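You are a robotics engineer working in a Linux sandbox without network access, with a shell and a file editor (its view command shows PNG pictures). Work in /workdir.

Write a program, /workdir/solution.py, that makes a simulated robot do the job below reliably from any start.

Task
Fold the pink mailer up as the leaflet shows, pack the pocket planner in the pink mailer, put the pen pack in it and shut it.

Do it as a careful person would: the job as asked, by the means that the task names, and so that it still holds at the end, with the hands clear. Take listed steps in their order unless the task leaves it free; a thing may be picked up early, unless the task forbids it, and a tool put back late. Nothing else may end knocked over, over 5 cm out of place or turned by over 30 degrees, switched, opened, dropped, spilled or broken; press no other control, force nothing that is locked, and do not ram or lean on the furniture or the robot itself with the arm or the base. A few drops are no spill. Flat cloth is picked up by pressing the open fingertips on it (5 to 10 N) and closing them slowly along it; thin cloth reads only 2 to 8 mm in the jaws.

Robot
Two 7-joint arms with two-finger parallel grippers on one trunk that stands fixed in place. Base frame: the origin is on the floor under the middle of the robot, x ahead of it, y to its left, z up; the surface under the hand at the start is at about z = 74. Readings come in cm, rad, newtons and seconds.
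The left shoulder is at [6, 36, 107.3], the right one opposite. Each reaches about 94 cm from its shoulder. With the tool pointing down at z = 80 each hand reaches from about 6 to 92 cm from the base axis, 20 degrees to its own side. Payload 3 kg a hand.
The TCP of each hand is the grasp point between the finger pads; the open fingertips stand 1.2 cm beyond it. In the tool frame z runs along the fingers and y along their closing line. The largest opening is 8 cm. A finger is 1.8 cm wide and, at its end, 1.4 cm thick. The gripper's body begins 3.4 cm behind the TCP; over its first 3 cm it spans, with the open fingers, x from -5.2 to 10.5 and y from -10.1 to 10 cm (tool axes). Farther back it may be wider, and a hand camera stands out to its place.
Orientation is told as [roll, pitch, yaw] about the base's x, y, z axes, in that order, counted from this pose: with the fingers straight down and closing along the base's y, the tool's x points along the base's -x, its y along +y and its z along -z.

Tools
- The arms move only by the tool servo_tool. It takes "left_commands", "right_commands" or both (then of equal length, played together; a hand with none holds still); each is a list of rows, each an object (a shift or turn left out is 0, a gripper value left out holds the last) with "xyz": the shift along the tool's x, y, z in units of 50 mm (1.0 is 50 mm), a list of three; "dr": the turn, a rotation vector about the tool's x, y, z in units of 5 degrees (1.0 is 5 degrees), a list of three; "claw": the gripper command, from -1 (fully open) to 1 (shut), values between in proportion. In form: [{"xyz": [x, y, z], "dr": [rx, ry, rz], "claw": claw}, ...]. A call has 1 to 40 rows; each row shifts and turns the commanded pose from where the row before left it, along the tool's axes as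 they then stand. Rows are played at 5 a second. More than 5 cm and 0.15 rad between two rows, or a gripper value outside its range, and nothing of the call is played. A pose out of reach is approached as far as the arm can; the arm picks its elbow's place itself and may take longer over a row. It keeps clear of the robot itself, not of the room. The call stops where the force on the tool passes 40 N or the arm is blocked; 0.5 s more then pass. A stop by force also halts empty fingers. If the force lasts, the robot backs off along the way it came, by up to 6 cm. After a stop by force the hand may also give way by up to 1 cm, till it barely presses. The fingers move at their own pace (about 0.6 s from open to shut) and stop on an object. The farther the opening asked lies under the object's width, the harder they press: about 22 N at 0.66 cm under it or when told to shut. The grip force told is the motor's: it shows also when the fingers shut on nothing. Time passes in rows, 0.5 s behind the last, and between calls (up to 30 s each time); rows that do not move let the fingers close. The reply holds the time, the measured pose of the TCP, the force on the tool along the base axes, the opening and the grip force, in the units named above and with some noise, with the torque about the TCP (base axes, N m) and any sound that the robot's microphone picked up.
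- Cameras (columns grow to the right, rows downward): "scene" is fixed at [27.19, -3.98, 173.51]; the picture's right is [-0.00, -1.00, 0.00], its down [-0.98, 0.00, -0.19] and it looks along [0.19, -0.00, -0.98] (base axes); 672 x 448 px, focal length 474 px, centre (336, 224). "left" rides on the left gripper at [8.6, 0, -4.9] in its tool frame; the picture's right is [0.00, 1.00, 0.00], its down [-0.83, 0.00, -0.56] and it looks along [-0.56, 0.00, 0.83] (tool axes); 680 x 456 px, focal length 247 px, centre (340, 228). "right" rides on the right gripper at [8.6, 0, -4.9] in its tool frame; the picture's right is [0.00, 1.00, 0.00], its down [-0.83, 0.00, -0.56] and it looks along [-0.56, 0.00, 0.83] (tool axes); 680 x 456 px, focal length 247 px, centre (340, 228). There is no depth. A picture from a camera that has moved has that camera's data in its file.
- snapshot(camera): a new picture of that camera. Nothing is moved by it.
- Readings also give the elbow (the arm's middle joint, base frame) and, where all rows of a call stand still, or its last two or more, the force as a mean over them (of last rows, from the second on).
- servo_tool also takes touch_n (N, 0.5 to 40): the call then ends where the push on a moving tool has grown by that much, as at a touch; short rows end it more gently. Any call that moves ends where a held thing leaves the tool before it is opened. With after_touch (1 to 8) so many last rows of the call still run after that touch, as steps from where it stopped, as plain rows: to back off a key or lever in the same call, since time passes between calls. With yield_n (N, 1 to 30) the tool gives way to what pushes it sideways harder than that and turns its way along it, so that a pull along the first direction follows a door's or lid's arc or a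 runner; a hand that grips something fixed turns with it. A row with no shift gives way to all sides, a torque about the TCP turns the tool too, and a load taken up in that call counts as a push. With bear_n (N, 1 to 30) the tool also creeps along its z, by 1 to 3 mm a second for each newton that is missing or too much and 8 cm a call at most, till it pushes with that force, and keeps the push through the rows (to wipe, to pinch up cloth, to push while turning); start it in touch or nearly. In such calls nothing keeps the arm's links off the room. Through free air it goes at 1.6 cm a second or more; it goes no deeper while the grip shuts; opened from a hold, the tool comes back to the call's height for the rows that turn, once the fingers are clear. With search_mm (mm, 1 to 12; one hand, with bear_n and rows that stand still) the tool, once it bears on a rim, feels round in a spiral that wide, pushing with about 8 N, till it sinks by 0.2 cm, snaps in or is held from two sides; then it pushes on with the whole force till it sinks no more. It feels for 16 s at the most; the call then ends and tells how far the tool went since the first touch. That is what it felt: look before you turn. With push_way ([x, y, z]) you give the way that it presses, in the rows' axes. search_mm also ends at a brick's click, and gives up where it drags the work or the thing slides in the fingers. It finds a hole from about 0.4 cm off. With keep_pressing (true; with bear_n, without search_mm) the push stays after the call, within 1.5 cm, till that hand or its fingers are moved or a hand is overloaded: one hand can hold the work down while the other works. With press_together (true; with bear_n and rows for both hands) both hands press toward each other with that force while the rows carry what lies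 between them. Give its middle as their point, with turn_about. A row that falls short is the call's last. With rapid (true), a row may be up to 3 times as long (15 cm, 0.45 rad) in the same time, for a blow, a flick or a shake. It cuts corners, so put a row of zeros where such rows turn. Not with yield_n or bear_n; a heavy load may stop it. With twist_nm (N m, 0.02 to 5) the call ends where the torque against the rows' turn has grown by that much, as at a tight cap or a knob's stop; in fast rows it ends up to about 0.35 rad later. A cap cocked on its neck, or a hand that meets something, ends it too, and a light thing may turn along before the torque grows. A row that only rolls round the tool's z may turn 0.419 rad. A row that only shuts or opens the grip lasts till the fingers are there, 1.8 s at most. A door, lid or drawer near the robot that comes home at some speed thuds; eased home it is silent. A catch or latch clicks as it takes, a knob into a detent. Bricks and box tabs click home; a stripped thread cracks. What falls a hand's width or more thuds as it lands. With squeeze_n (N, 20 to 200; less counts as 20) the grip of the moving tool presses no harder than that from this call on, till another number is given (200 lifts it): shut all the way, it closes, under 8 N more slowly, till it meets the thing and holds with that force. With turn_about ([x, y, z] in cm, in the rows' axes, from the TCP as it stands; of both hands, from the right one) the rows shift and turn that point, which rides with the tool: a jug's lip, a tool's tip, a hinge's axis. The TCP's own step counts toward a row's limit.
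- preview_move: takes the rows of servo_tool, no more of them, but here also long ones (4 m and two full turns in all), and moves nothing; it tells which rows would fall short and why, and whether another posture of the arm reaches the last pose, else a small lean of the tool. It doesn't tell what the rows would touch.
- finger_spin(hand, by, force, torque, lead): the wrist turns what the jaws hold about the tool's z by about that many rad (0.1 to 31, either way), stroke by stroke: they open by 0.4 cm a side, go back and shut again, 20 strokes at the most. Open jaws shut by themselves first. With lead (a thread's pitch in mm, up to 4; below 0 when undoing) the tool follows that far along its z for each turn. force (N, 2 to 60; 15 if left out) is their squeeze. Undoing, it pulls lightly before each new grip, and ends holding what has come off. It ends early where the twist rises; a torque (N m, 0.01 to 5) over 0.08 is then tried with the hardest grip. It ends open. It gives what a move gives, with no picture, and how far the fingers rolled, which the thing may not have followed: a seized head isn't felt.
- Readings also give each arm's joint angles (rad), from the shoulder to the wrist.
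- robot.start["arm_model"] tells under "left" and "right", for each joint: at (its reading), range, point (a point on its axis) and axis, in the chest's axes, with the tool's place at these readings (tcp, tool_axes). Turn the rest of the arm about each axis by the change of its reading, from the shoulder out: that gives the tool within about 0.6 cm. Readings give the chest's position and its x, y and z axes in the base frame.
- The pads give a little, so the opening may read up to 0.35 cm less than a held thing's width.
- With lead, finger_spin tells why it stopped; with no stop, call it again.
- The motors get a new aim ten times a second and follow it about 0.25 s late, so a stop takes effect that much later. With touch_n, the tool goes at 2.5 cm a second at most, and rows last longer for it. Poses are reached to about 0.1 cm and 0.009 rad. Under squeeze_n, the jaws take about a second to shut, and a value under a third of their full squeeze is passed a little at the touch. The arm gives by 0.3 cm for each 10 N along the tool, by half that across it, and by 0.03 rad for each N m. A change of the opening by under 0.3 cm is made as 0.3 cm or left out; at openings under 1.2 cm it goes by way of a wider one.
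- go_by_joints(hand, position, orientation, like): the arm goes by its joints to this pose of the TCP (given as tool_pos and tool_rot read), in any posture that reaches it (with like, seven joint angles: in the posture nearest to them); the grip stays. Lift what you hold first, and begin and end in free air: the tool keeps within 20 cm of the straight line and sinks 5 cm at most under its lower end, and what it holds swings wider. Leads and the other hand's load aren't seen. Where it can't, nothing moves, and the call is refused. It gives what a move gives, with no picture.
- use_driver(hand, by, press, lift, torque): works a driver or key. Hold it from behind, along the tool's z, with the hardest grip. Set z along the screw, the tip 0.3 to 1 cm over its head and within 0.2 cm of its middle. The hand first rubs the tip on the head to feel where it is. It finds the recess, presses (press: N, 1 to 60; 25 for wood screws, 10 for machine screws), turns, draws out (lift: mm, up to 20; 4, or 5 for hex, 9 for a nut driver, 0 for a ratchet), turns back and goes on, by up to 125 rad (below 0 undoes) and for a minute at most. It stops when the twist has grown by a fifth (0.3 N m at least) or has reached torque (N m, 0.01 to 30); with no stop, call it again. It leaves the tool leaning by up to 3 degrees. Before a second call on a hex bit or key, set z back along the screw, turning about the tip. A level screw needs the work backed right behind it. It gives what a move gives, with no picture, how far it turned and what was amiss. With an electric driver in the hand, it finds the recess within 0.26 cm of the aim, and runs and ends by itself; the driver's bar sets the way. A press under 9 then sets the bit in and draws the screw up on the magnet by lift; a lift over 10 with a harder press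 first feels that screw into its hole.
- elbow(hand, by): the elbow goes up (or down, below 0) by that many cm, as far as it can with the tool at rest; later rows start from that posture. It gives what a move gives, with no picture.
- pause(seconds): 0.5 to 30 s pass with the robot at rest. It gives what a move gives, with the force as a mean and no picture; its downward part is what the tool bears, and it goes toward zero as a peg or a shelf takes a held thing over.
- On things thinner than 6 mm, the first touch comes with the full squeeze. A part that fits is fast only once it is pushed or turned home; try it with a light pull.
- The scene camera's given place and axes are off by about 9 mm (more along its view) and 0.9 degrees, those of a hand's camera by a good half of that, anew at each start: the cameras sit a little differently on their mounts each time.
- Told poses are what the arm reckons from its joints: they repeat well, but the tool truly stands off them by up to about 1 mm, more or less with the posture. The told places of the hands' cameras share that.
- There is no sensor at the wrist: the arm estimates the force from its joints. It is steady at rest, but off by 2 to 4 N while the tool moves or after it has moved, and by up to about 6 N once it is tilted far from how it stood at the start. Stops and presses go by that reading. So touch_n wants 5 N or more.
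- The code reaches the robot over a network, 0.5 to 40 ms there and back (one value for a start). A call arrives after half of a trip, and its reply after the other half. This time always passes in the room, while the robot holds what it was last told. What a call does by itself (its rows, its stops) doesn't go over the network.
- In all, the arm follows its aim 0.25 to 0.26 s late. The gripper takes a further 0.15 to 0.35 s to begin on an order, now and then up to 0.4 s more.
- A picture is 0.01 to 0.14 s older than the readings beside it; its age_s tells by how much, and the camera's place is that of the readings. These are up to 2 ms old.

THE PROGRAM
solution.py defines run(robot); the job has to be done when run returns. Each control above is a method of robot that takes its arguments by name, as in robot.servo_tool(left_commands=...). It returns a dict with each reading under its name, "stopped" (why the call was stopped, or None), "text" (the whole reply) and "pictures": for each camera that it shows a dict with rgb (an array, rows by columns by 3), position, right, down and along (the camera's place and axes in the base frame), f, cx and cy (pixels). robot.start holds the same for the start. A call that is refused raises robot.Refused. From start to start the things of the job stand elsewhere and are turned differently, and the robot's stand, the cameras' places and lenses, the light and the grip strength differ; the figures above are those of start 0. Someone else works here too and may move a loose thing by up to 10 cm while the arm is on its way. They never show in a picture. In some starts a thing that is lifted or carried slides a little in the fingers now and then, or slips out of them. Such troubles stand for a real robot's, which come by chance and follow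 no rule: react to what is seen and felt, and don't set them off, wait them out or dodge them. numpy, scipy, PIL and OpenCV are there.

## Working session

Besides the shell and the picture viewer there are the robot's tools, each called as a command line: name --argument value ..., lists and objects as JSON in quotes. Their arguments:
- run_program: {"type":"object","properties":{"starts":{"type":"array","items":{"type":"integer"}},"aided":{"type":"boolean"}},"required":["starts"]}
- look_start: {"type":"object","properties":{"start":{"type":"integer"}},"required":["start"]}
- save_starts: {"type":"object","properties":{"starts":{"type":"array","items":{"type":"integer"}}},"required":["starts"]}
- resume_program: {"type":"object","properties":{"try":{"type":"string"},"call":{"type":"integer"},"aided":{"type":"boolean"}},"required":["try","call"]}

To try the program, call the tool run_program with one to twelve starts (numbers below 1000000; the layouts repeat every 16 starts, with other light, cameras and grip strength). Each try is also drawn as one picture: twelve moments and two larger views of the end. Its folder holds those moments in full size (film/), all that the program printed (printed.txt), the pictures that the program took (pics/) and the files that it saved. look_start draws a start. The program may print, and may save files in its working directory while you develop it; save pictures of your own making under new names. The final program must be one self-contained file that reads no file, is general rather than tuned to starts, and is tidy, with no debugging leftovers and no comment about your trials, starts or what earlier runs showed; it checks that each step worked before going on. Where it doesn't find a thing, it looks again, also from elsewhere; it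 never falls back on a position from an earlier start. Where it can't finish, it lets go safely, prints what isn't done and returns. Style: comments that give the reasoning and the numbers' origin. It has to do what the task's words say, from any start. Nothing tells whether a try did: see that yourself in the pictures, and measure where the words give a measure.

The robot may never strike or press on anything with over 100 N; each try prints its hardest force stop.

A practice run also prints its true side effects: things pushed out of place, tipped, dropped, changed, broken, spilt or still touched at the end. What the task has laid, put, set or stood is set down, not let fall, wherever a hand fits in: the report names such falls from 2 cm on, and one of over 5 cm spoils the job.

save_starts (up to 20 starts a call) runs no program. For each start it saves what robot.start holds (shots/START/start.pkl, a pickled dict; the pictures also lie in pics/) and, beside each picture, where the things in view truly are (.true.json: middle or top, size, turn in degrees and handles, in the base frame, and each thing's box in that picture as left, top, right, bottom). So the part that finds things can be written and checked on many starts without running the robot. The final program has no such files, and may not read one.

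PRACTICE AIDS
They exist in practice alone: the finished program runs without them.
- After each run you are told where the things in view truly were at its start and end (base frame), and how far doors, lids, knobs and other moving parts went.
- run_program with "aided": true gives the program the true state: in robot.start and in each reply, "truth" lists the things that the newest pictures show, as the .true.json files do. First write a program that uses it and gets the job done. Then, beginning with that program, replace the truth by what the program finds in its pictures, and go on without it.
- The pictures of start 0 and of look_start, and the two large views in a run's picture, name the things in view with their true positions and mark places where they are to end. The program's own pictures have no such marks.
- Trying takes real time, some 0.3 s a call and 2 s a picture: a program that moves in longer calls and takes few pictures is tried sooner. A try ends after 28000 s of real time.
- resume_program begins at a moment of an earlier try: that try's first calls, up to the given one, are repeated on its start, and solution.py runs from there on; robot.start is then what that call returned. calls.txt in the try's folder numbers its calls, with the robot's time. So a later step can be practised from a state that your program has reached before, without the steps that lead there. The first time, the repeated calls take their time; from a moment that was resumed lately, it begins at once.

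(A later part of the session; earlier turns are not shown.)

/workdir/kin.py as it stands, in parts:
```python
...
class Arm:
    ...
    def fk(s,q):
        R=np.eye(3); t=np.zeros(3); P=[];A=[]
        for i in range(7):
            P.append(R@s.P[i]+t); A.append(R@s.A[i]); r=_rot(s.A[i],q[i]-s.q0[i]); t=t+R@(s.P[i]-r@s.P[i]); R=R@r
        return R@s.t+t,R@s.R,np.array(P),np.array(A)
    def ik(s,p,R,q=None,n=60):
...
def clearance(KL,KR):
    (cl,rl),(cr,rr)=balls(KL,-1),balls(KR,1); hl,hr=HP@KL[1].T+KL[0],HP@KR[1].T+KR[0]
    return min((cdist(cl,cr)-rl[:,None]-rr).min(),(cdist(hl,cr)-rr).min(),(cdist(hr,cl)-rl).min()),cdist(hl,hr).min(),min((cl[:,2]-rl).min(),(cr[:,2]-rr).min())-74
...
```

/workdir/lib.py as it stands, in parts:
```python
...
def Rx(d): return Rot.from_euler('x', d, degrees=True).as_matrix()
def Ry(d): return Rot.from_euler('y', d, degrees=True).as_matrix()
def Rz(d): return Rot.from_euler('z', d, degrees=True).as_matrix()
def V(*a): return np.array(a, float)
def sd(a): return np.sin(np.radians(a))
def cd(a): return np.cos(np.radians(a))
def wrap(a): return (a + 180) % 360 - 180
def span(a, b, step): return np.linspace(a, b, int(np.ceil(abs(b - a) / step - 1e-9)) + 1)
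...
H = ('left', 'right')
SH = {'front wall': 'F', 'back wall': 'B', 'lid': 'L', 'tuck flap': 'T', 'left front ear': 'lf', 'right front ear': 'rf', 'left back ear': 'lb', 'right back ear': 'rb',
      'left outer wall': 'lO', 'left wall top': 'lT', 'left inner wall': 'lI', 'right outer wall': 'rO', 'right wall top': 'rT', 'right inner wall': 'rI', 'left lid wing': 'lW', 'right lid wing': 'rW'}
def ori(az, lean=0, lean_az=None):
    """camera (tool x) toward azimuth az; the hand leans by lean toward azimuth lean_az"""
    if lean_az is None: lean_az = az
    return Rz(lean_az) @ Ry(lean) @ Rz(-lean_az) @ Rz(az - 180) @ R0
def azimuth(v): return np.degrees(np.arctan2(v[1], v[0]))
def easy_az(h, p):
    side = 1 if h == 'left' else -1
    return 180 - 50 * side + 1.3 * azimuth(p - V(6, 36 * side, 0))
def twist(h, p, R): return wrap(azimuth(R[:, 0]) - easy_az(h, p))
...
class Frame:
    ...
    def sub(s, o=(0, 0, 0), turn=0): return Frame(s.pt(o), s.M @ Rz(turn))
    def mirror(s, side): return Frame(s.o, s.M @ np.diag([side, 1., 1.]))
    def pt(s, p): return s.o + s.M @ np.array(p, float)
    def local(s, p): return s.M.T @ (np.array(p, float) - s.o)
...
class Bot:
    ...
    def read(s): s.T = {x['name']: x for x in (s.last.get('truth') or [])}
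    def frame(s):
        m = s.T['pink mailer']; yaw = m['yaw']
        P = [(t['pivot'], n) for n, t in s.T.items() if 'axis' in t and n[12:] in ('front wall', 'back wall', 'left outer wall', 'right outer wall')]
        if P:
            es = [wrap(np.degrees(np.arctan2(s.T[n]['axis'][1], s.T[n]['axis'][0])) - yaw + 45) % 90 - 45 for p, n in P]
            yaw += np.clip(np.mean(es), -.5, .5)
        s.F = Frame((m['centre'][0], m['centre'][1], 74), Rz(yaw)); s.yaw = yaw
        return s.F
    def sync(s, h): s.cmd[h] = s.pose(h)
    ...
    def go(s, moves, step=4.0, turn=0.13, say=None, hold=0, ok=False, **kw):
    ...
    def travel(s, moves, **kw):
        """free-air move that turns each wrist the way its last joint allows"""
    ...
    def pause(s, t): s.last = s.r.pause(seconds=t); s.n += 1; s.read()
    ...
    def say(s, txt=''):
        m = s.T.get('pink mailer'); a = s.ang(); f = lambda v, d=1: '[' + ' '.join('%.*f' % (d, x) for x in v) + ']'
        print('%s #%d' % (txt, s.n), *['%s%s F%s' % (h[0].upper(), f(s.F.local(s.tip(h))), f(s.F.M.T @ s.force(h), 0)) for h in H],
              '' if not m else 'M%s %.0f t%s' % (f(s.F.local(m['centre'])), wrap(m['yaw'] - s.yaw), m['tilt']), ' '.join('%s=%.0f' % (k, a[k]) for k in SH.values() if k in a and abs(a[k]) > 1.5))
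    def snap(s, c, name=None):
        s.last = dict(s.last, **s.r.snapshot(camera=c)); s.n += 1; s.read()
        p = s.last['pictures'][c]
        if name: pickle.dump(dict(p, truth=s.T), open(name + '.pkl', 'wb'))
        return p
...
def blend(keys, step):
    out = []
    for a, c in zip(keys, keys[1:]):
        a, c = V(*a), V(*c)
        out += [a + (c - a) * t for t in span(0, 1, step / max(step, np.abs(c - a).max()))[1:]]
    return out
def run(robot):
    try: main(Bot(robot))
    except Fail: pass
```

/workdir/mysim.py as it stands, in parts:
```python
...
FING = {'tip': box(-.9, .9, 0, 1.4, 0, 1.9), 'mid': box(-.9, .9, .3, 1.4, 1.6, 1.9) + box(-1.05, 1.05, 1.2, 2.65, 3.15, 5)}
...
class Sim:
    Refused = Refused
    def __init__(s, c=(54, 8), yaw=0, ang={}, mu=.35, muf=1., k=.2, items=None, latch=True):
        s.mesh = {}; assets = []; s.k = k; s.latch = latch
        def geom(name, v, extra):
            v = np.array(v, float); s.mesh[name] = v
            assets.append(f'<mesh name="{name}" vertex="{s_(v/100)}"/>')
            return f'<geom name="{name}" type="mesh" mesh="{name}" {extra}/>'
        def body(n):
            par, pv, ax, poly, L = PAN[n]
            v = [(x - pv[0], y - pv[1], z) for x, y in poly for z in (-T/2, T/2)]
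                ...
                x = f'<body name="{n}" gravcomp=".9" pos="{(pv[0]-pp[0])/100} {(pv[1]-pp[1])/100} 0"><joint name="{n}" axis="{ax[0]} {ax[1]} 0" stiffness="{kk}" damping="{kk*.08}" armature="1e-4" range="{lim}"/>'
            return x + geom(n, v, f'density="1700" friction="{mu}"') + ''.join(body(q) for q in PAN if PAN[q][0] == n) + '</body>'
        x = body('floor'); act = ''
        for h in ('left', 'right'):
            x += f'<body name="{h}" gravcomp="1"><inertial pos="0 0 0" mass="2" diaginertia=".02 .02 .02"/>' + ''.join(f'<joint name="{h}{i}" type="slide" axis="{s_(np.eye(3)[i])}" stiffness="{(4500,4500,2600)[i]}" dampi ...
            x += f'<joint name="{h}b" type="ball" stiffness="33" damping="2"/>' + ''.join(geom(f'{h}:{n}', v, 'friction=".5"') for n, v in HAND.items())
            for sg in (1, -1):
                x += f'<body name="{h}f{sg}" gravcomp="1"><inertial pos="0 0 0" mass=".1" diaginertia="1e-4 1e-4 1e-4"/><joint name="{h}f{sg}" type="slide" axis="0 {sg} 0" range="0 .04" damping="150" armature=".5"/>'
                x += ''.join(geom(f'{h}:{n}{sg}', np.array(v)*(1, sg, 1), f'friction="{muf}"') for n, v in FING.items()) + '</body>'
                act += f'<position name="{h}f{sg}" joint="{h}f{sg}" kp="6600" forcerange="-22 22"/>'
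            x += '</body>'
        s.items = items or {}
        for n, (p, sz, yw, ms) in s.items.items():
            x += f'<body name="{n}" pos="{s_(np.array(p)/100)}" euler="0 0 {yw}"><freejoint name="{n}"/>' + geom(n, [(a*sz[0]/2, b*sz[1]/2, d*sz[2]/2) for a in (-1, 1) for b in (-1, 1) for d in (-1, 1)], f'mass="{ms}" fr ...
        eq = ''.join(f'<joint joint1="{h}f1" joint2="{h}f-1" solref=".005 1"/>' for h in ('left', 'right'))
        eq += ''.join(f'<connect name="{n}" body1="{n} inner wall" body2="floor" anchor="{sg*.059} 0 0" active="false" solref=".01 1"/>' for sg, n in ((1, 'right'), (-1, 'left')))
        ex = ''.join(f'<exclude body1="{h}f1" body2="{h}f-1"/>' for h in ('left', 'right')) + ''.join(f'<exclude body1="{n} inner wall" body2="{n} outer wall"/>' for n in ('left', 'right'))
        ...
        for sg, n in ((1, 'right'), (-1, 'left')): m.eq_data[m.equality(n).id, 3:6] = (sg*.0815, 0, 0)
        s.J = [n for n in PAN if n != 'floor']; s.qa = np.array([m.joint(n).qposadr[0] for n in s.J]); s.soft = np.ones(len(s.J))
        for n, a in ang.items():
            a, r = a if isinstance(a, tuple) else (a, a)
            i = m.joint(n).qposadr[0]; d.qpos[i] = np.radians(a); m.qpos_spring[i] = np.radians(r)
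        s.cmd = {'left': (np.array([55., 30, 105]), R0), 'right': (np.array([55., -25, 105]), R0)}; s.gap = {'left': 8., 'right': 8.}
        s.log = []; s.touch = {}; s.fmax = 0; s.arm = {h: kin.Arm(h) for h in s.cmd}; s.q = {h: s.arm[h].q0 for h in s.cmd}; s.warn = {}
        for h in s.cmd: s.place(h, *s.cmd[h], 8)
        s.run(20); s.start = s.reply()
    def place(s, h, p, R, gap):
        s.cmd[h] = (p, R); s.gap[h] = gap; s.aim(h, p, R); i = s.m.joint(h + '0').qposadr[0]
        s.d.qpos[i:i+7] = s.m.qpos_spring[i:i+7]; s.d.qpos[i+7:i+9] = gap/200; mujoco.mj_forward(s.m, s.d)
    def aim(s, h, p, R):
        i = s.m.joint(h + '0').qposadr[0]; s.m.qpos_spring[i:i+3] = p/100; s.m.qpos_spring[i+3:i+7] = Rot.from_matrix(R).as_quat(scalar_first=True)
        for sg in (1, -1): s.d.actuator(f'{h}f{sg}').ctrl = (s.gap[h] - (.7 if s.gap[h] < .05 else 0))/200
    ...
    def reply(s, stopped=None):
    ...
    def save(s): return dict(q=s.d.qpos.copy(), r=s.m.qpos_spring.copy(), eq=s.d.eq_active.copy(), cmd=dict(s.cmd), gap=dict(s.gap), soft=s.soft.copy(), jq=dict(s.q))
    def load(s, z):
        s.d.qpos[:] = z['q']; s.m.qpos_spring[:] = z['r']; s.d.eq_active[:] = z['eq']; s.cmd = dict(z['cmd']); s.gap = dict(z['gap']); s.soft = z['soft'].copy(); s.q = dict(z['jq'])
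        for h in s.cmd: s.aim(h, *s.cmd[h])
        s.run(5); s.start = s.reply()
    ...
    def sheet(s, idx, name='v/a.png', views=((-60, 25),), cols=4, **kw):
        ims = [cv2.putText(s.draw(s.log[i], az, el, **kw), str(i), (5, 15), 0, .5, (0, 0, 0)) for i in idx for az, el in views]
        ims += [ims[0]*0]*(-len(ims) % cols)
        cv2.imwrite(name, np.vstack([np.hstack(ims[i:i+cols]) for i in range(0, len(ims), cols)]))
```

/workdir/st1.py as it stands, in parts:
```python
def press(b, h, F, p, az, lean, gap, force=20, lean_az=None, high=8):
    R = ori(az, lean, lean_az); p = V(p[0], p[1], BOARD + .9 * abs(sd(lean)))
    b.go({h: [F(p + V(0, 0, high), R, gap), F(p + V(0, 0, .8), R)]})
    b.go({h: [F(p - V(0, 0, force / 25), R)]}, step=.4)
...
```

```bash
cd /workdir; cat > g3.py <<'E'
import kin
exec(open('lib.py').read())
A={h:kin.Arm(h) for h in H}
def chk(W):
    K={};o=[]
    for h,w in W.items():
        q=A[h].q0; p0,Ra=A[h].fk(q)[:2]; a0,a1=(easy_az(h,p)+twist(h,p,R) for p,R in ((p0,Ra),w[:2])); Ra,Rb=Rz(-a0)@Ra,Rz(-a1)@w[1]; rv=Rot.from_matrix(Ra.T@Rb).as_rotvec()
        for t in np.linspace(0,1,6)[1:]: q,e=A[h].ik(p0+(w[0]-p0)*t,Rz(a0+(a1-a0)*t)@Ra@Rot.from_rotvec(rv*t).as_matrix(),q)
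        K[h]=A[h].fk(q); m=np.minimum(q-A[h].lim[:,0],A[h].lim[:,1]-q)
        if e>.003: o.append(h[0]+'!')
        elif m.min()<.15: o.append(h[0]+str(m.argmin()+1))
    a,hh,t=kin.clearance(K['left'],K['right']); return 'a%.0f h%.1f '%(a,hh)+''.join(o)
if __name__=='__main__':
  for yaw in (-90,-110,-70):
   for c in ((50,10),(50,20),(60,10),(60,20)):
    F=Frame((*c,74),Rz(yaw)); out=[]
    for s in (1,-1):
        G=F.mirror(s); ho,wo=H[::s]
        for lean in (25,40):
            hold=G((-5.5,-5.4,2.6),ori(180,lean) if lean<30 else ori(180,lean))
            out.append(chk({ho:hold,wo:G((8.5,0,2),ori(-90))})+'/'+chk({ho:hold,wo:G((9,-3.2,2.5),ori(-90))})+'/'+chk({ho:hold,wo:G((5.5,-5.4,2.6),ori(0,lean))}))
    print(yaw,c,' | '.join(out))
E
python g3.py
```

```text
-90 (50, 10) a5 h2.3 /a4 h2.8 /a6 h6.4  | a10 h4.0 /a11 h4.5 /a12 h9.5  | a4 h2.3 /a4 h2.8 /a6 h6.4  | a8 h4.0 /a10 h4.5 /a12 h9.5 
-90 (50, 20) a4 h2.3 /a4 h2.8 /a10 h6.4  | a11 h4.0 /a11 h4.5 /a17 h9.5  | a7 h2.3 /a7 h2.8 /a10 h6.4  | a6 h4.0 /a6 h4.5 /a17 h9.5 
-90 (60, 10) a5 h2.3 /a6 h2.8 /a7 h6.4  | a11 h4.0 /a10 h4.5 /a12 h9.5  | a5 h2.3 /a5 h2.8 /a7 h6.4  | a6 h4.0 /a7 h4.5 /a12 h9.5 
-90 (60, 20) a6 h2.3 /a5 h2.8 /a10 h6.4  | a10 h4.0 /a10 h4.5 /a18 h9.5  | a7 h2.3 /a6 h2.8 /a10 h6.4  | a8 h4.0 /a7 h4.5 /a18 h9.5 
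-110 (50, 10) a5 h2.3 /a4 h2.8 /a10 h6.4  | a10 h4.0 /a11 h4.5 /a18 h9.5 r6 | a6 h2.3 /a8 h2.8 /a10 h6.4  | a9 h4.0 r6/a8 h4.5 r6/a18 h9.5 r6
-110 (50, 20) a4 h2.3 /a4 h2.8 /a10 h6.4  | a10 h4.0 /a11 h4.5 /a18 h9.5 r6 | a4 h2.3 /a5 h2.8 /a10 h6.4  | a8 h4.0 r6/a9 h4.5 r6/a18 h9.5 r6
-110 (60, 10) a7 h2.3 /a5 h2.8 /a11 h6.4  | a11 h4.0 /a10 h4.5 /a18 h9.5  | a6 h2.3 /a7 h2.8 /a11 h6.4  | a9 h4.0 /a10 h4.5 /a18 h9.5 
-110 (60, 20) a5 h2.3 /a4 h2.8 /a10 h6.4  | a10 h4.0 /a10 h4.5 /a18 h9.5  | a4 h2.3 /a5 h2.8 /a10 h6.4  | a8 h4.0 /a9 h4.5 /a18 h9.5 
-70 (50, 10) a4 h2.3 /a4 h2.8 /a3 h6.4  | a10 h4.0 /a11 h4.5 /a14 h9.5  | a5 h2.3 /a7 h2.8 /a3 h6.4  | a10 h4.0 /a10 h4.5 /a14 h9.5 
-70 (50, 20) a4 h2.3 /a4 h2.8 /a7 h6.4  | a11 h4.0 /a11 h4.5 /a14 h9.5  | a5 h2.3 /a6 h2.8 /a7 h6.4  | a8 h4.0 /a10 h4.5 /a14 h9.5 
-70 (60, 10) a5 h2.3 /a5 h2.8 /a7 h6.4  | a9 h4.0 /a9 h4.5 /a16 h9.5  | a5 h2.3 /a6 h2.8 /a7 h6.4  | a10 h4.0 /a11 h4.5 /a16 h9.5 
-70 (60, 20) a1 h2.3 /a3 h2.8 /a5 h6.4  | a9 h4.0 /a11 h4.5 /a15 h9.5  | a5 h2.3 /a5 h2.8 /a5 h6.4  | a8 h4.0 /a9 h4.5 /a15 h9.5 
```

```bash
cd /workdir; cat > st3.py <<'E'
def grip(G, gap=None, out=0, wall=90):
    """holder on the front wall, on the -x side of G"""
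    W = Frame(G.pt((-5, -5.4, .145)), G.M @ Rx(90 - wall)); R = ori(180, 25)
    return W(V(0, 0, 3.25) - out * R[:, 2], R, gap)
INNER = V(0, 4.7, 0)
def ear_way(G, s, y0, a0, a1, lean=0, r=3.7, z=2.6, up=0):
    """s = -1: front ear, +1: back ear"""
    way = []
    for e in span(a0, a1, 7.5):
        u, n = V(cd(e), -s * sd(e), 0), V(-sd(e), -s * cd(e), 0)
        way.append(G(V(8.48, y0, z + up) + r * u - (.145 + .7 * abs(sd(e)) + .9 * abs(cd(e))) * n, ori(-90, lean), 8, INNER))
    return way
def front_ear(b, h, G, top=160):
    b.travel({h: ear_way(G, -1, -5.4, -15, -15, up=10) + ear_way(G, -1, -5.4, -15, -15)})
    b.go({h: ear_way(G, -1, -5.4, -15, top)}, say='fe')
    b.pause(4)
    b.go({h: ear_way(G, -1, -5.4, top, 65) + ear_way(G, -1, -5.4, 65, 65, up=7)}, say='fe back')
def back_ear(b, h, G, top=160):
    def fork(e, out=0, side=0):
        R = ori(-e, 35); u, n = V(cd(e), -sd(e), 0), V(-sd(e), -cd(e), 0)
        return G(V(8.48, 6.3, 2.6) + 3.6 * u + side * n - out * R[:, 2], R, 4)
    b.travel({h: [fork(0, 12), fork(0)]}, say='fork')
    b.go({h: [fork(e, 0, 1.85) for e in span(0, 95, 7)]}, say='be1')
    b.go({h: [fork(e, 0, 1.85) for e in span(90, 50, 7)] + [fork(45), fork(45, 7)]}, say='be1 back')
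    b.go({h: ear_way(G, 1, 6.3, 25, 25, 20, 4, up=6)}, hold=2)
    b.go({h: ear_way(G, 1, 6.3, 25, 25, 20, 4) + ear_way(G, 1, 6.1, 30, top, 20)}, say='be2')
    b.pause(4)
    b.go({h: ear_way(G, 1, 6.1, top, 65, 20) + ear_way(G, 1, 6.1, 65, 65, 20, up=7)}, say='be back')
def chain(O, phi, r):
    """point r along the inner wall's outer face"""
    d = lambda a: V(cd(a), 0, sd(a))
    return V(8.82, 0, .145) + 5.9 * d(O) + .67 * d(O + phi / 2) + r * d(O + phi) + .145 * d(O + phi - 90)
def side_wall(b, ho, h, G):
    def rolled(a): return Frame(G.pt((-8.9, 0, 0)), G.M @ Ry(-a)).sub((8.9, 0, 0))
    def finger(K, p, lean, gap, edge): return K(p, ori(-90, lean, 0), gap, V(0, gap / 2 + 1.4 * edge, 0))
    K = rolled(10); e = G.local(K.pt((21.07, 0, 0)))
    b.go({ho: [grip(K)], h: [finger(G, e + V(2.5, 0, 5), 35, 0, 1)]}, say='rolled')
    b.go({h: [finger(G, e + V(1.5, 0, -1.6), 35, 0, 1), finger(G, e + V(-1, 0, -1.4), 35, 0, 1)]}, step=1, say='under')
    Q = blend([(10, 5, 0), (4, 25, 8), (0, 50, 20), (0, 75, 35)], 5)
    b.go({ho: [grip(rolled(a)) for a, O, phi in Q], h: [finger(rolled(a), chain(O, phi, 4.4), np.interp(O, [40, 75], [35, 10]), 0, 1) for a, O, phi in Q]}, say='raised')
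    b.go({h: [finger(G, chain(O, phi, 4.4), lean, gap, 1) for O, phi, lean, gap in blend([(75, 35, 10, 0), (90, 50, 0, 6), (90, 90, 0, 7)], 5)]}, say='level')
    way = []
    for beta in span(0, 75, 7.5):
        p = chain(90, 90 + beta, np.interp(beta, [0, 30, 75], [3.4, 4.2, 4.2]))
        way.append(finger(G, p, 0, np.interp(beta, [0, 45, 75], [7, 10.3 - p[0], 9.4 - p[0]]) if beta > 0 else 7, 0))
    b.go({h: way[:5]}, step=.5, say='30'); b.go({h: way[5:9]}, step=.5, say='60'); b.go({h: way[9:]}, step=.5, say='75')
    b.go({h: [G((8.48, 0, 2), ori(-90), 0)]}, hold=4, say='pinch')
    b.go({h: [G((8.48, 0, 2), ori(-90), 3)]}, hold=3, say='open')
    b.go({h: [G((8.48, 0, 10), ori(-90), 3)]}, say='up')
E
cat > t4.py <<'E'
import mysim,time,pickle
exec(open('lib.py').read()); exec(open('st3.py').read())
S=mysim.Sim(c=(52,15),yaw=-90,ang={'front wall':(90,60),'back wall':72}); b=Bot(S); F=b.frame(); G=F.mirror(1)
S.place('left',*grip(G)[:2],.3); S.gap['left']=0; S.run(20); b.last=S.reply(); b.sync('left')
t=time.time()
back_ear(b,'right',G); front_ear(b,'right',G); pickle.dump(S.save(),open('s3.pkl','wb')); n=len(S.log)
side_wall(b,'left','right',G); print(time.time()-t,n,len(S.log))
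S.sheet(range(n,len(S.log)),views=((-90,5),),look=(8,0,8),sc=9,size=(320,240))
E
python t4.py
```

```text
fork #1 L[-5.0 -5.4 3.4] F[0 0 0] R[12.1 6.3 2.6] F[-0 0 -0] M[0.0 0.0 0.1] 0 t0 F=59 B=70
  NOTE 2 touch {right back ear|right mid-1  1.3, left front ear|left cam  1.1, left box|right body  19.6, right front ear|right cam  0.9} WARN {right j6 0.0, arms -5.0, hands 1.2, right unreached -0.3, right j5 0.0}
be1 #2 L[-5.4 -5.2 3.5] F[-19 9 2] R[6.7 2.7 2.6] F[19 -10 -1] M[-4.7 -1.1 0.1] -14 t0 F=51 B=65 lf=-4 rf=-5 rb=25
  NOTE 3 touch {left front ear|left cam  0.6, right back ear|right mid-1  0.4, left box|right body  14.8} WARN {right j5 0.0, arms -4.2, hands 1.0}
be1 back #3 L[-5.0 -5.4 3.4] F[0 0 0] R[13.9 0.9 8.3] F[0 -0 0] M[-3.3 -1.1 0.1] -10 t0 F=59 B=70 lf=-2 rb=7
  NOTE 4 touch {left front ear|left cam  0.1} WARN {right j6 0.0, right unreached -0.7, right j5 0.0}
  NOTE 5 touch {left front ear|left cam  0.1, right back ear|right mid1  3.2} WARN {right unreached -1.0, right j5 0.0, arms -0.1}
be2 #5 L[-5.0 -5.4 3.4] F[0 0 -0] R[10.1 3.7 2.6] F[0 -0 0] M[-9.9 -0.9 0.1] -13 t0 F=60 B=69 rb=5
  NOTE 7 touch {right back ear|right mid1  0.3} WARN {right unreached -1.0, right j5 0.0, arms -0.1}
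be back #7 L[-5.0 -5.4 3.4] F[0 0 -0] R[15.8 3.2 9.6] F[0 0 0] M[-9.9 -0.9 0.1] -13 t0 F=60 B=70 rb=7
  NOTE 8  WARN {right unreached -3.8, right j5 0.0}
  NOTE 9  WARN {right unreached -3.9, right j5 0.0, arms 2.2}
fe #9 L[-5.0 -5.4 3.4] F[0 -0 -0] R[10.1 -3.0 2.6] F[-0 -0 -0] M[-9.9 -0.9 0.1] -13 t0 F=60 B=70 rb=7
  NOTE 11  WARN {right unreached -4.4, right j5 0.0, arms 2.2}
fe back #11 L[-5.0 -5.4 3.4] F[0 0 -0] R[15.8 -2.5 9.6] F[0 -0 0] M[-9.9 -0.9 0.1] -13 t0 F=60 B=70 rb=7
  NOTE 12 touch {front wall|left cam  0.9} WARN {right unreached -3.1, right j5 0.0}
rolled #12 L[-5.6 -5.4 4.0] F[0 0 1] R[24.3 -0.0 9.4] F[0 0 -0] M[-9.9 -0.9 0.1] -13 t0 F=54 B=70 rb=7
  NOTE 13 touch {front wall|left cam  0.6} WARN {right j5 0.0}
under #13 L[-5.6 -5.4 4.0] F[0 0 1] R[20.8 -0.0 3.0] F[-0 -0 0] M[-9.9 -0.9 0.1] -13 t0 F=54 B=70 rb=7
  NOTE 14 touch {front wall|left cam  0.5} WARN {right j5 0.0, right j6 0.0, right unreached -4.0}
raised #14 L[-5.0 -5.4 3.4] F[0 -0 -0] R[10.3 -0.0 10.5] F[-0 0 0] M[-9.9 -1.1 0.1] -12 t0 F=60 B=70 rb=7
  NOTE 15  WARN {right unreached -5.7, right j5 0.0, arms 2.2}
level #15 L[-5.0 -5.4 3.4] F[0 -0 -0] R[8.8 -0.0 6.7] F[0 -0 -0] M[-9.9 -1.1 0.1] -12 t0 F=60 B=70 rb=7
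  NOTE 16  WARN {right unreached -5.4, right j5 0.0, arms 1.3}
30 #16 L[-5.0 -5.4 3.4] F[0 -0 -0] R[7.6 -0.0 4.4] F[-0 -0 -0] M[-9.9 -1.1 0.1] -12 t0 F=60 B=70 rb=7
  NOTE 17  WARN {right unreached -5.2, right j5 0.0, arms 1.4}
60 #17 L[-5.0 -5.4 3.4] F[0 -0 -0] R[7.9 -0.0 2.7] F[0 0 -0] M[-9.9 -1.1 0.1] -12 t0 F=60 B=70 rb=7
  NOTE 18  WARN {right unreached -4.9, right j5 0.0, arms 2.1}
75 #18 L[-5.0 -5.4 3.4] F[0 -0 -0] R[8.2 -0.0 2.1] F[0 0 -0] M[-9.9 -1.1 0.1] -12 t0 F=60 B=70 rb=7
  NOTE 19  WARN {right unreached -4.8, right j5 0.0}
pinch #19 L[-5.0 -5.4 3.4] F[0 -0 -0] R[8.5 -0.0 2.0] F[0 -0 -0] M[-9.9 -1.1 0.1] -12 t0 F=60 B=70 rb=7
  NOTE 20  WARN {right unreached -4.8, right j5 0.0}
open #20 L[-5.0 -5.4 3.4] F[0 -0 -0] R[8.5 -0.0 2.0] F[0 -0 -0] M[-9.9 -1.1 0.1] -12 t0 F=60 B=70 rb=7
  NOTE 21  WARN {right unreached -5.9, right j5 0.0, arms 1.9}
up #21 L[-5.0 -5.4 3.4] F[0 -0 -0] R[8.5 -0.0 10.0] F[-0 -0 0] M[-9.9 -1.1 0.1] -12 t0 F=60 B=70 rb=7
7.381563663482666 13 23
```

```bash
cd /workdir; python - <<'E'
s=open('st3.py').read()
s=s.replace("R = ori(-e, 35); u, n","R = ori(-.6 * e, 35); u, n")
open('st3.py','w').write(s)
s=open('mysim.py').read()
s=s.replace("items=None, latch=True):","items=None, latch=True, hands={}):").replace("        s.run(20); s.start = s.reply()","        for h, (p, R, g) in hands.items(): s.place(h, p, R, g); s.gap[h] = 0 if g < .5 else g; s.aim(h, p, R); s.q[h] = kin.reach(s.arm[h], h, p, R)\n        s.run(20); s.start = s.reply()")
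open('mysim.py','w').write(s)
s=open('kin.py').read()
s+='''
def reach(A,h,p,R):
    import lib
    q=A.q0; p0,Ra=A.fk(q)[:2]; a0,a1=(lib.easy_az(h,p_)+lib.twist(h,p_,R_) for p_,R_ in ((p0,Ra),(p,R))); Ra,Rb=lib.Rz(-a0)@Ra,lib.Rz(-a1)@R; rv=Rot.from_matrix(Ra.T@Rb).as_rotvec()
    for t in np.linspace(0,1,8)[1:]: q,e=A.ik(p0+(p-p0)*t,lib.Rz(a0+(a1-a0)*t)@Ra@Rot.from_rotvec(rv*t).as_matrix(),q)
    return q
'''
open('kin.py','w').write(s)
E
cat > t4.py <<'E'
import mysim,time,pickle
exec(open('lib.py').read()); exec(open('st3.py').read())
G=Frame((55,15,74),Rz(90)).mirror(-1)
S=mysim.Sim(c=(55,15),yaw=90,ang={'front wall':(90,60),'back wall':72},hands={'left':grip(G,.3)}); b=Bot(S); F=b.frame()
t=time.time()
back_ear(b,'right',G); front_ear(b,'right',G); pickle.dump(S.save(),open('s3.pkl','wb')); n=len(S.log)
side_wall(b,'left','right',G); print(time.time()-t,n,len(S.log))
S.sheet(range(n,len(S.log)),views=((-90,5),),look=(-8,0,8),sc=9,size=(320,240))
E
python t4.py
```

```text
fork #1 L[5.0 -5.4 3.4] F[-0 -0 1] R[-12.1 6.3 2.6] F[0 0 -0] M[0.0 -0.0 0.2] 0 t0 F=90 B=70
  NOTE 2 touch {left front ear|right body  15.2, front wall|right body  20.8, left front ear|right cam  0.3}
be1 #2 L[5.1 -5.4 3.4] F[5 1 0] R[-6.4 2.8 3.0] F[-5 -2 10] M[0.2 0.1 0.1] -1 t0 F=90 B=69 lf=4 lb=107
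  NOTE 3 touch {front wall|right body  23.6, left front ear|right cam  0.1, left front ear|right body  15.0}
be1 back #3 L[5.0 -5.4 3.4] F[0 -0 1] R[-14.6 1.9 8.3] F[-0 -0 0] M[0.0 -0.0 0.2] 0 t0 F=90 B=70 lb=58
  NOTE 5 touch {left back ear|right mid-1  7.4}
be2 #5 L[5.0 -5.4 3.4] F[2 0 1] R[-10.2 3.6 2.6] F[-2 -1 1] M[0.1 0.1 0.2] -0 t0 F=90 B=65 lb=152
  NOTE 7 touch {left back ear|right mid-1  3.2}
be back #7 L[5.0 -5.4 3.4] F[-0 -0 1] R[-15.8 3.2 9.6] F[-0 0 0] M[0.0 0.0 0.2] -0 t0 F=90 B=69 L=-2 lb=90
  NOTE 9 touch {left front ear|right mid-1  4.0}
fe #9 L[5.0 -5.4 3.4] F[2 -1 0] R[-10.2 -3.0 2.6] F[-2 1 1] M[0.1 -0.0 0.1] 0 t0 F=90 B=70 lf=160 lb=90
  NOTE 11 touch {left front ear|right mid-1  4.4}
fe back #11 L[5.0 -5.4 3.4] F[0 -0 1] R[-15.8 -2.6 9.6] F[-0 -0 0] M[0.0 -0.0 0.2] 0 t0 F=90 B=70 lf=94 lb=90
  NOTE 12  WARN {right j7 0.1}
rolled #12 L[5.6 -5.4 4.2] F[-1 -0 5] R[-24.3 -0.0 9.4] F[-0 0 -0] M[0.4 -0.0 1.3] 0 t5 F=90 B=70 lf=94 lb=90 lO=-2 rT=4
  NOTE 13  WARN {right j7 0.0}
under #13 L[5.6 -5.4 4.0] F[-0 -0 1] R[-20.8 -0.0 3.0] F[0 0 0] M[0.5 -0.0 1.0] -0 t4 F=90 B=70 lf=94 lb=90 lO=-2 rT=3
raised #14 L[5.0 -5.4 3.4] F[0 -0 1] R[-10.3 -0.0 10.5] F[0 0 0] M[0.0 -0.0 0.2] 0 t0 F=90 B=70 lf=94 lb=90
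level #15 L[5.0 -5.4 3.4] F[-0 -0 1] R[-8.8 -0.0 6.7] F[-0 -0 -0] M[0.0 -0.0 0.1] -0 t0 F=90 B=70 lf=94 lb=90
  NOTE 16  WARN {hands 1.7}
30 #16 L[5.0 -5.4 3.4] F[0 -0 1] R[-7.6 -0.0 4.4] F[0 0 -0] M[0.0 -0.0 0.1] -0 t0 F=90 B=70 lf=94 lb=90
  NOTE 17  WARN {hands 1.7}
60 #17 L[5.0 -5.4 3.4] F[-0 -0 1] R[-7.9 -0.0 2.7] F[-0 -0 -0] M[0.0 -0.0 0.1] -0 t0 F=90 B=70 lf=94 lb=90
  NOTE 18  WARN {hands 1.8}
75 #18 L[5.0 -5.4 3.4] F[0 -0 1] R[-8.2 -0.0 2.1] F[-0 -0 -0] M[0.0 -0.0 0.1] -0 t0 F=90 B=70 lf=94 lb=90
pinch #19 L[5.0 -5.4 3.4] F[-0 -0 1] R[-8.5 -0.0 2.1] F[1 0 2] M[0.0 -0.0 0.1] 0 t0 F=90 B=70 lf=90 lb=90
open #20 L[5.0 -5.4 3.4] F[0 0 2] R[-8.5 -0.0 2.0] F[-0 -0 -0] M[0.0 -0.0 0.1] -0 t0 F=90 B=70 lf=94 lb=90
  NOTE 21  WARN {hands 2.0}
up #21 L[5.0 -5.4 3.4] F[0 -0 1] R[-8.5 -0.0 10.0] F[-0 -0 0] M[0.0 -0.0 0.1] -0 t0 F=90 B=70 lf=94 lb=90
11.840219259262085 12 22
```

```bash
cd /workdir; python - <<'E'
s=open('st3.py').read()
s=s.replace("R = ori(-.6 * e, 35); u, n","R = ori(-.6 * e, np.interp(e, [30, 80], [35, 18])); u, n").replace("G(V(8.48, 6.3, 2.6) + 3.6 * u","G(V(8.48, 6.4, 3) + 3.6 * u")
open('st3.py','w').write(s)
s=open('mysim.py').read()
s=s.replace("""f'friction="{muf}"') for n, v in FING""","""f'friction="{muf} .01" condim="4"') for n, v in FING""")
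open('mysim.py','w').write(s)
E
python t4.py | cut -c1-200
```

```text
fork #1 L[5.0 -5.4 3.4] F[-0 -0 1] R[-12.1 6.4 3.0] F[0 -0 -0] M[0.0 0.0 0.2] -0 t0 F=90 B=70
  NOTE 2  WARN {hands 1.2}
be1 #2 L[5.1 -5.4 3.4] F[3 0 1] R[-6.4 3.0 3.0] F[-3 -0 1] M[0.1 0.1 0.2] -1 t0 F=90 B=70 lb=115
  NOTE 3  WARN {hands 1.6}
be1 back #3 L[5.0 -5.4 3.4] F[-0 -0 1] R[-14.1 2.3 9.1] F[-0 -0 0] M[0.0 0.0 0.2] -0 t0 F=90 B=70 lb=62
  NOTE 5 touch {left back ear|right mid-1  3.5}
be2 #5 L[5.0 -5.4 3.4] F[1 0 1] R[-10.2 3.7 2.6] F[-1 -1 1] M[0.1 0.1 0.2] -0 t0 F=90 B=65 lb=152
  NOTE 7 touch {left back ear|right mid-1  3.3}
be back #7 L[5.0 -5.4 3.4] F[-0 -0 1] R[-15.8 3.2 9.6] F[-0 0 0] M[0.0 0.0 0.2] -0 t0 F=90 B=69 L=-2 lb=90
  NOTE 9 touch {left front ear|right mid-1  5.5}
fe #9 L[5.0 -5.4 3.4] F[2 -1 0] R[-10.2 -3.0 2.6] F[-2 1 1] M[0.0 -0.0 0.1] 0 t0 F=90 B=70 lf=160 lb=90
  NOTE 11 touch {left front ear|right mid-1  4.1}
fe back #11 L[5.0 -5.4 3.4] F[0 -0 1] R[-15.8 -2.5 9.6] F[-0 -0 0] M[0.0 0.0 0.2] -0 t0 F=90 B=70 lf=94 lb=90
  NOTE 12  WARN {right j7 0.0}
rolled #12 L[5.6 -5.4 4.3] F[-3 -1 8] R[-24.3 -0.0 9.4] F[-0 0 -0] M[0.3 -0.0 1.6] 0 t6 F=90 B=70 lf=94 lb=90 lO=-2 rT=5
  NOTE 13  WARN {right j7 0.0}
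under #13 L[5.6 -5.4 4.3] F[-2 -1 7] R[-20.8 -0.0 3.0] F[-0 0 0] M[0.4 -0.0 1.5] -0 t6 F=90 B=70 lf=94 lb=90 lO=-3 rT=5
raised #14 L[5.0 -5.4 3.5] F[1 -0 4] R[-10.3 -0.0 10.5] F[0 -0 0] M[0.0 -0.0 0.2] 0 t1 F=90 B=70 lf=94 lb=90
level #15 L[5.0 -5.4 3.5] F[1 -0 4] R[-8.8 -0.0 6.7] F[-0 0 -0] M[0.0 -0.0 0.2] 0 t1 F=90 B=70 lf=94 lb=90
  NOTE 16  WARN {hands 1.7}
30 #16 L[5.0 -5.4 3.5] F[1 -0 4] R[-7.6 -0.0 4.4] F[0 -0 -0] M[0.0 -0.0 0.2] 0 t1 F=90 B=70 lf=94 lb=90
  NOTE 17  WARN {hands 1.7}
60 #17 L[5.0 -5.4 3.5] F[1 -1 4] R[-7.9 -0.0 2.7] F[-0 0 -0] M[0.0 -0.0 0.2] 0 t1 F=90 B=70 lf=94 lb=90
  NOTE 18  WARN {hands 1.8}
75 #18 L[5.0 -5.4 3.5] F[1 -1 4] R[-8.2 -0.0 2.1] F[-0 0 -0] M[0.0 -0.0 0.2] 0 t1 F=90 B=70 lf=94 lb=90
pinch #19 L[5.0 -5.4 3.4] F[0 -1 2] R[-8.5 0.0 2.1] F[1 1 2] M[0.0 -0.0 0.2] 0 t0 F=90 B=70 lf=90 lb=90
open #20 L[5.0 -5.4 3.5] F[0 -1 3] R[-8.5 -0.0 2.0] F[-0 -0 -0] M[0.0 -0.0 0.2] 0 t1 F=90 B=70 lf=94 lb=90
  NOTE 21  WARN {hands 2.0}
up #21 L[5.0 -5.4 3.5] F[0 -1 3] R[-8.5 -0.0 10.0] F[-0 0 0] M[0.0 -0.0 0.2] 0 t1 F=90 B=70 lf=94 lb=90
10.496599435806274 12 22
```

View /workdir/v/a.png

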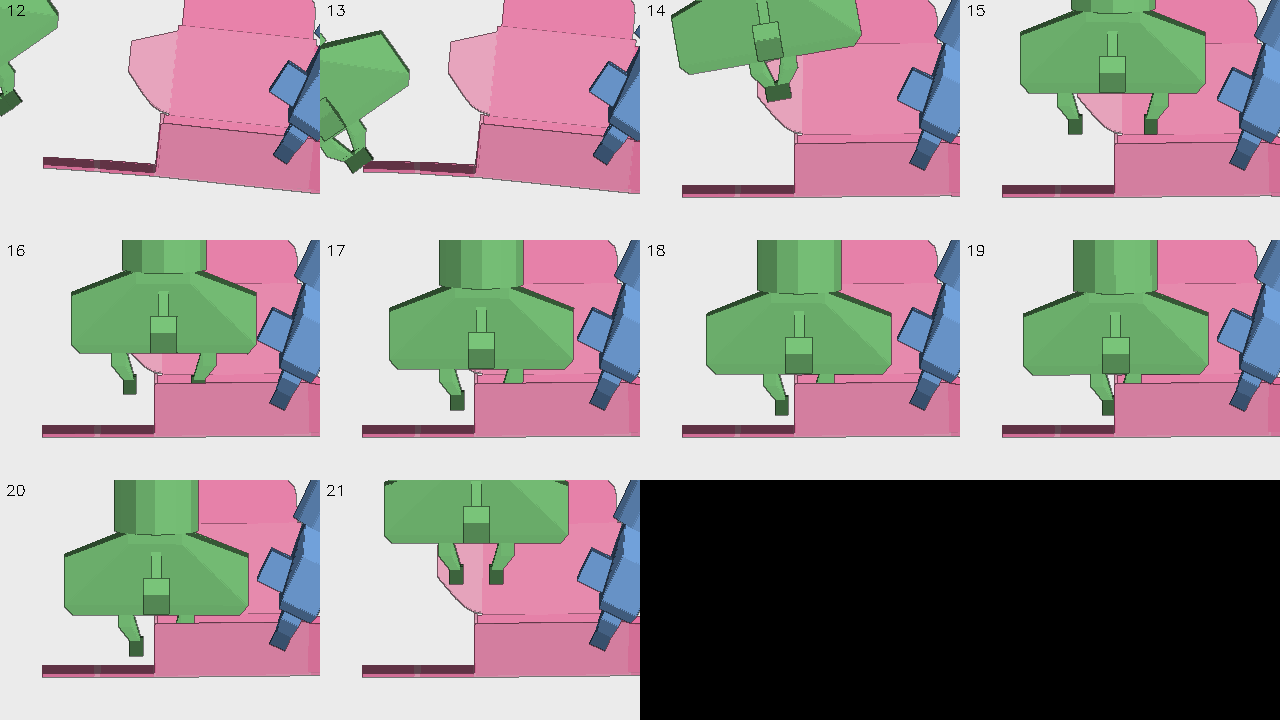

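```bash
cd /workdir; python - <<'E'
s=open('st3.py').read()
s=s.replace("def side_wall(b, ho, h, G):","def side_wall(b, ho, h, G, far=14.7):").replace("Frame(G.pt((-8.9, 0, 0)), G.M @ Ry(-a)).sub((8.9, 0, 0))","Frame(G.pt((-far, 0, 0)), G.M @ Ry(-a)).sub((far, 0, 0))")
s=s.replace("K = rolled(10)","K = rolled(8)").replace("[(10, 5, 0), (4, 25, 8)","[(8, 5, 0), (4, 25, 8)")
open('st3.py','w').write(s)
E
cat > t5.py <<'E'
import mysim,time,pickle
exec(open('lib.py').read()); exec(open('st3.py').read())
G=Frame((55,15,74),Rz(90)).mirror(-1)
S=mysim.Sim(c=(55,15),yaw=90); S.load(pickle.load(open('s3.pkl','rb'))); b=Bot(S); F=b.frame(); n=len(S.log)
side_wall(b,'left','right',G)
S.sheet(range(n,len(S.log)),views=((90+180,5),),look=(-10,0,7),sc=9,size=(320,240))
E
python t5.py | cut -c1-200
```

```text
  NOTE 1  WARN {right j7 0.0}
rolled #1 L[5.6 -5.4 4.7] F[-0 -0 1] R[-24.4 -0.0 9.2] F[-0 0 -0] M[0.2 0.0 2.1] -0 t8 F=89 B=70 lf=95 lb=90 lO=-2 rT=5
  NOTE 2  WARN {right j7 0.0}
under #2 L[5.6 -5.4 4.7] F[3 -1 1] R[-20.9 0.0 2.8] F[-3 1 0] M[0.3 -0.0 2.1] -0 t8 F=89 B=70 lf=95 lb=90 lO=9 lT=-10 lI=-11 rT=5
raised #3 L[5.0 -5.4 3.4] F[1 -1 1] R[-10.3 -0.0 10.5] F[-1 0 -0] M[0.0 0.0 0.1] -0 t0 F=90 B=70 lf=94 lb=90 lO=69 lT=26 lI=20
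level #4 L[5.0 -5.4 3.4] F[0 -0 1] R[-8.9 -0.0 6.7] F[-0 0 1] M[0.0 -0.0 0.1] -0 t0 F=90 B=70 lf=94 lb=90 lO=74 lT=56 lI=48
  NOTE 5  WARN {hands 1.7}
30 #5 L[4.9 -5.4 3.4] F[-4 -0 0] R[-7.5 -0.1 4.8] F[5 -3 11] M[-0.1 -0.0 0.1] 0 t0 F=90 B=71 lf=94 lb=105 lO=87 lT=28 lI=88
  NOTE 6  WARN {hands 1.7}
60 #6 L[5.0 -5.4 3.4] F[-2 0 1] R[-7.9 -0.0 2.7] F[2 -0 1] M[-0.1 -0.0 0.1] 0 t0 F=90 B=72 lf=94 lb=89 lO=88 lT=59 lI=90
  NOTE 7  WARN {hands 1.8}
75 #7 L[4.9 -5.4 3.4] F[-3 -0 1] R[-8.1 -0.0 2.3] F[3 -0 3] M[-0.1 -0.0 0.1] 0 t0 F=90 B=72 lf=92 lb=89 lO=89 lT=62 lI=100
pinch #8 L[5.0 -5.4 3.4] F[-2 -1 1] R[-8.4 -0.0 2.2] F[2 -0 4] M[-0.1 -0.0 0.1] 0 t0 F=90 B=72 lf=89 lb=90 lO=89 lT=70 lI=105
open #9 L[4.9 -5.4 3.4] F[-3 -0 1] R[-8.4 -0.0 2.1] F[3 -0 3] M[-0.1 -0.0 0.1] 0 t0 F=90 B=72 lf=92 lb=89 lO=89 lT=62 lI=100
  NOTE 10  WARN {hands 2.0}
up #10 L[5.0 -5.4 3.4] F[0 -0 1] R[-8.5 -0.0 10.0] F[0 0 0] M[-0.0 -0.0 0.1] 0 t0 F=90 B=69 L=-2 lf=94 lb=90 lO=49 lT=37 lI=60
```

View /workdir/v/a.png

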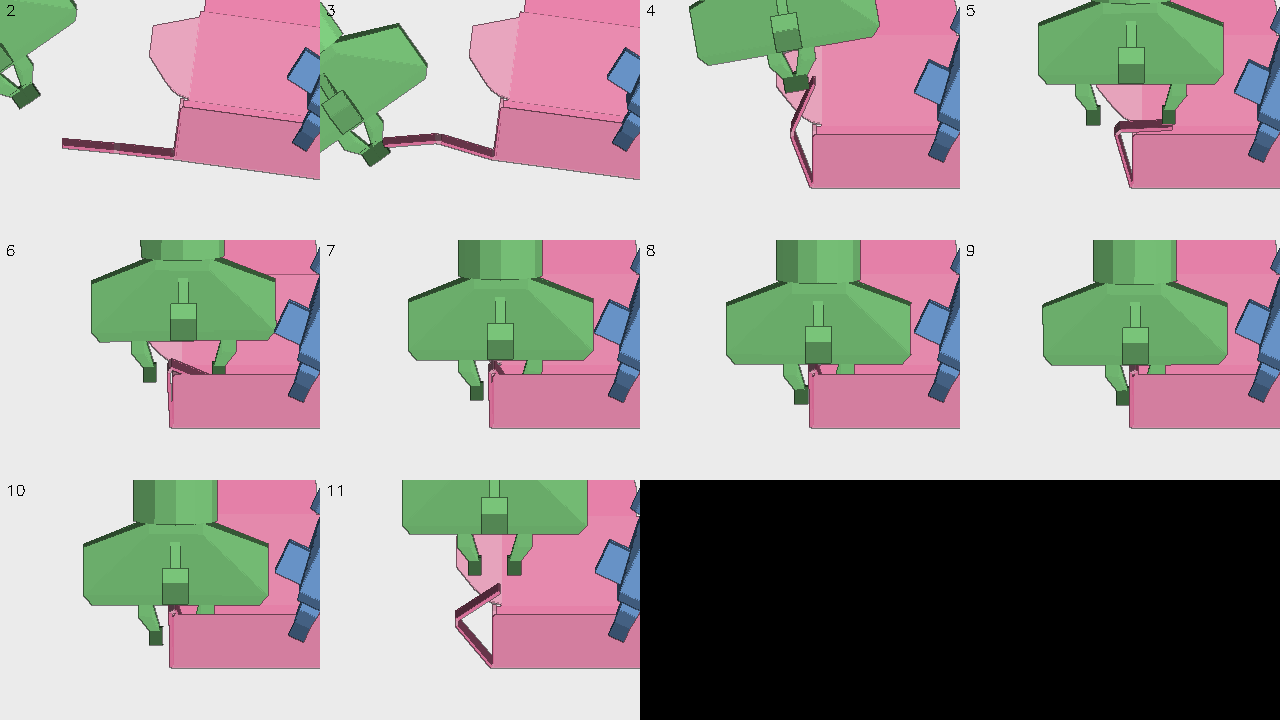

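```bash
cd /workdir; cat > st2.py <<'E'
def swing(G, B, A, short=0, gap=None, out=0):
    K = Frame(G.pt((0, 5.4, .145)), G.M @ Rx(-B)).sub((0, short - 5.4, -.145))
    return grip(K, gap, out, A)
def back_wall(b, F, A0=75):
    G = F.mirror(-1)
    b.travel({'right': [F((3, 25, 15), ori(90))], 'left': [swing(G, 0, A0, 0, 4, 8)]})
    b.go({'left': [swing(G, 0, A0, 0, 4)]})
    b.go({'left': [swing(G, 0, A0, 0, 0)]}, hold=3, say='pinch')
    press(b, 'right', F, (3, 20.3), 90, 20, 6, 22)
    K = [(0, A0, 0), (10, 75, .4), (25, 70, .5), (45, 45, .5), (65, 15, .5), (82, 0, .5)]
    b.go({'left': [swing(G, *q) for q in blend(K, 5)]}, say='82')
    b.go({'right': [F((3, 21, 3), ori(90, 20)), F((3, 45, 14), ori(90, 20))]}, say='free')
    b.go({'left': [swing(G, *q) for q in blend([(82, 0, .5), (115, 0, .6), (137, -5, .5)], 5)]}, say='137')
    b.pause(8)
    b.go({'left': [swing(G, *q) for q in blend([(137, -5, .5), (100, 0, .1), (80, 15, 0), (40, 55, 0), (0, 90, 0)], 5)]}, say='back')
def carry(b, h, F, to, yaw):
    p, R = b.cmd[h]; K = Frame((*to, 74), Rz(yaw)); yaw0 = azimuth(F.M[:, 0]); turn = wrap(yaw - yaw0); way = []
    for t in span(0, 1, .2):
        N = Frame(F.o + (K.o - F.o) * t, Rz(yaw0 + turn * t))
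        way.append((N.pt(F.local(p) + V(0, 0, .4)), N.M @ F.M.T @ R, None))
    b.go({h: way + [(K.pt(F.local(p)), way[-1][1], None)]}, step=2.5)
    b.F = K; b.yaw = yaw; b.say('carried')
    return K
E
python - <<'E'
s=open('/workdir/st3.py').read()
s=s.replace("finger(G, e + V(1.5, 0, -1.6), 35, 0, 1), finger(G, e + V(-1, 0, -1.4), 35, 0, 1)]","finger(G, e + V(1.5, 0, -2.2), 35, 0, 1), finger(G, e + V(-.9, 0, -2.2), 35, 0, 1)]")
open('/workdir/st3.py','w').write(s)
E
cat > e18.py <<'E'
def main(b):
    F = b.frame()
    back_wall(b, F)
    F = carry(b, 'left', F, (55, 15), 90); G = F.mirror(-1)
    back_ear(b, 'right', G); front_ear(b, 'right', G); b.snap('right')
    side_wall(b, 'left', 'right', G)
    b.snap('right'); b.say('end')
E
cat lib.py st1.py st2.py st3.py e18.py > solution.py
cat > t6.py <<'E'
import mysim
exec(open('solution.py').read())
S=mysim.Sim(c=(53.5,22.2),yaw=175,ang={'front wall':69}); run(S)
E
python t6.py | cut -c1-200 | head -12
```

```text
pinch #3 L[5.0 -6.2 3.3] F[0 -0 1] R[3.0 25.0 15.0] F[-0 0 -0] M[0.0 0.0 0.1] -0 t0 F=75
82 #6 L[5.0 3.4 14.0] F[1 -4 12] R[3.0 20.4 0.6] F[-0 6 23] M[0.0 4.7 5.5] 0 t81 B=81
free #7 L[5.0 3.4 13.9] F[-0 -3 6] R[3.0 45.0 14.0] F[0 0 0] M[-0.0 5.0 5.4] 0 t78 F=4 B=78
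  NOTE 8  WARN {left j6 0.0, left unreached -3.9, left j5 0.0}
137 #8 L[5.0 15.1 9.7] F[-0 -1 3] R[3.0 45.0 14.0] F[0 0 0] M[0.0 17.0 3.7] -0 t41 F=91 B=41
  NOTE 10  WARN {left unreached -3.0, left j5 0.0}
back #10 L[5.0 -5.4 3.4] F[-0 -1 1] R[3.0 45.0 14.0] F[0 -0 0] M[0.0 0.0 0.2] -0 t0 F=89 B=38 L=-2
carried #11 L[5.0 -5.4 3.4] F[-0 -0 1] R[-37.4 8.4 14.0] F[0 0 0] M[-0.0 0.0 0.2] -0 t0 F=89 B=38 L=-2
fork #12 L[5.0 -5.4 3.4] F[1 -1 1] R[-12.1 6.4 3.0] F[-0 1 1] M[0.0 -0.0 0.2] 0 t0 F=89 B=34 L=-4 lb=-3
  NOTE 13  WARN {hands 1.2}
be1 #13 L[5.0 -5.4 3.4] F[0 -1 1] R[-6.3 3.0 3.0] F[0 0 0] M[-0.0 0.0 0.2] -0 t0 F=89 B=38 L=-3
  NOTE 14  WARN {hands 1.6}
```

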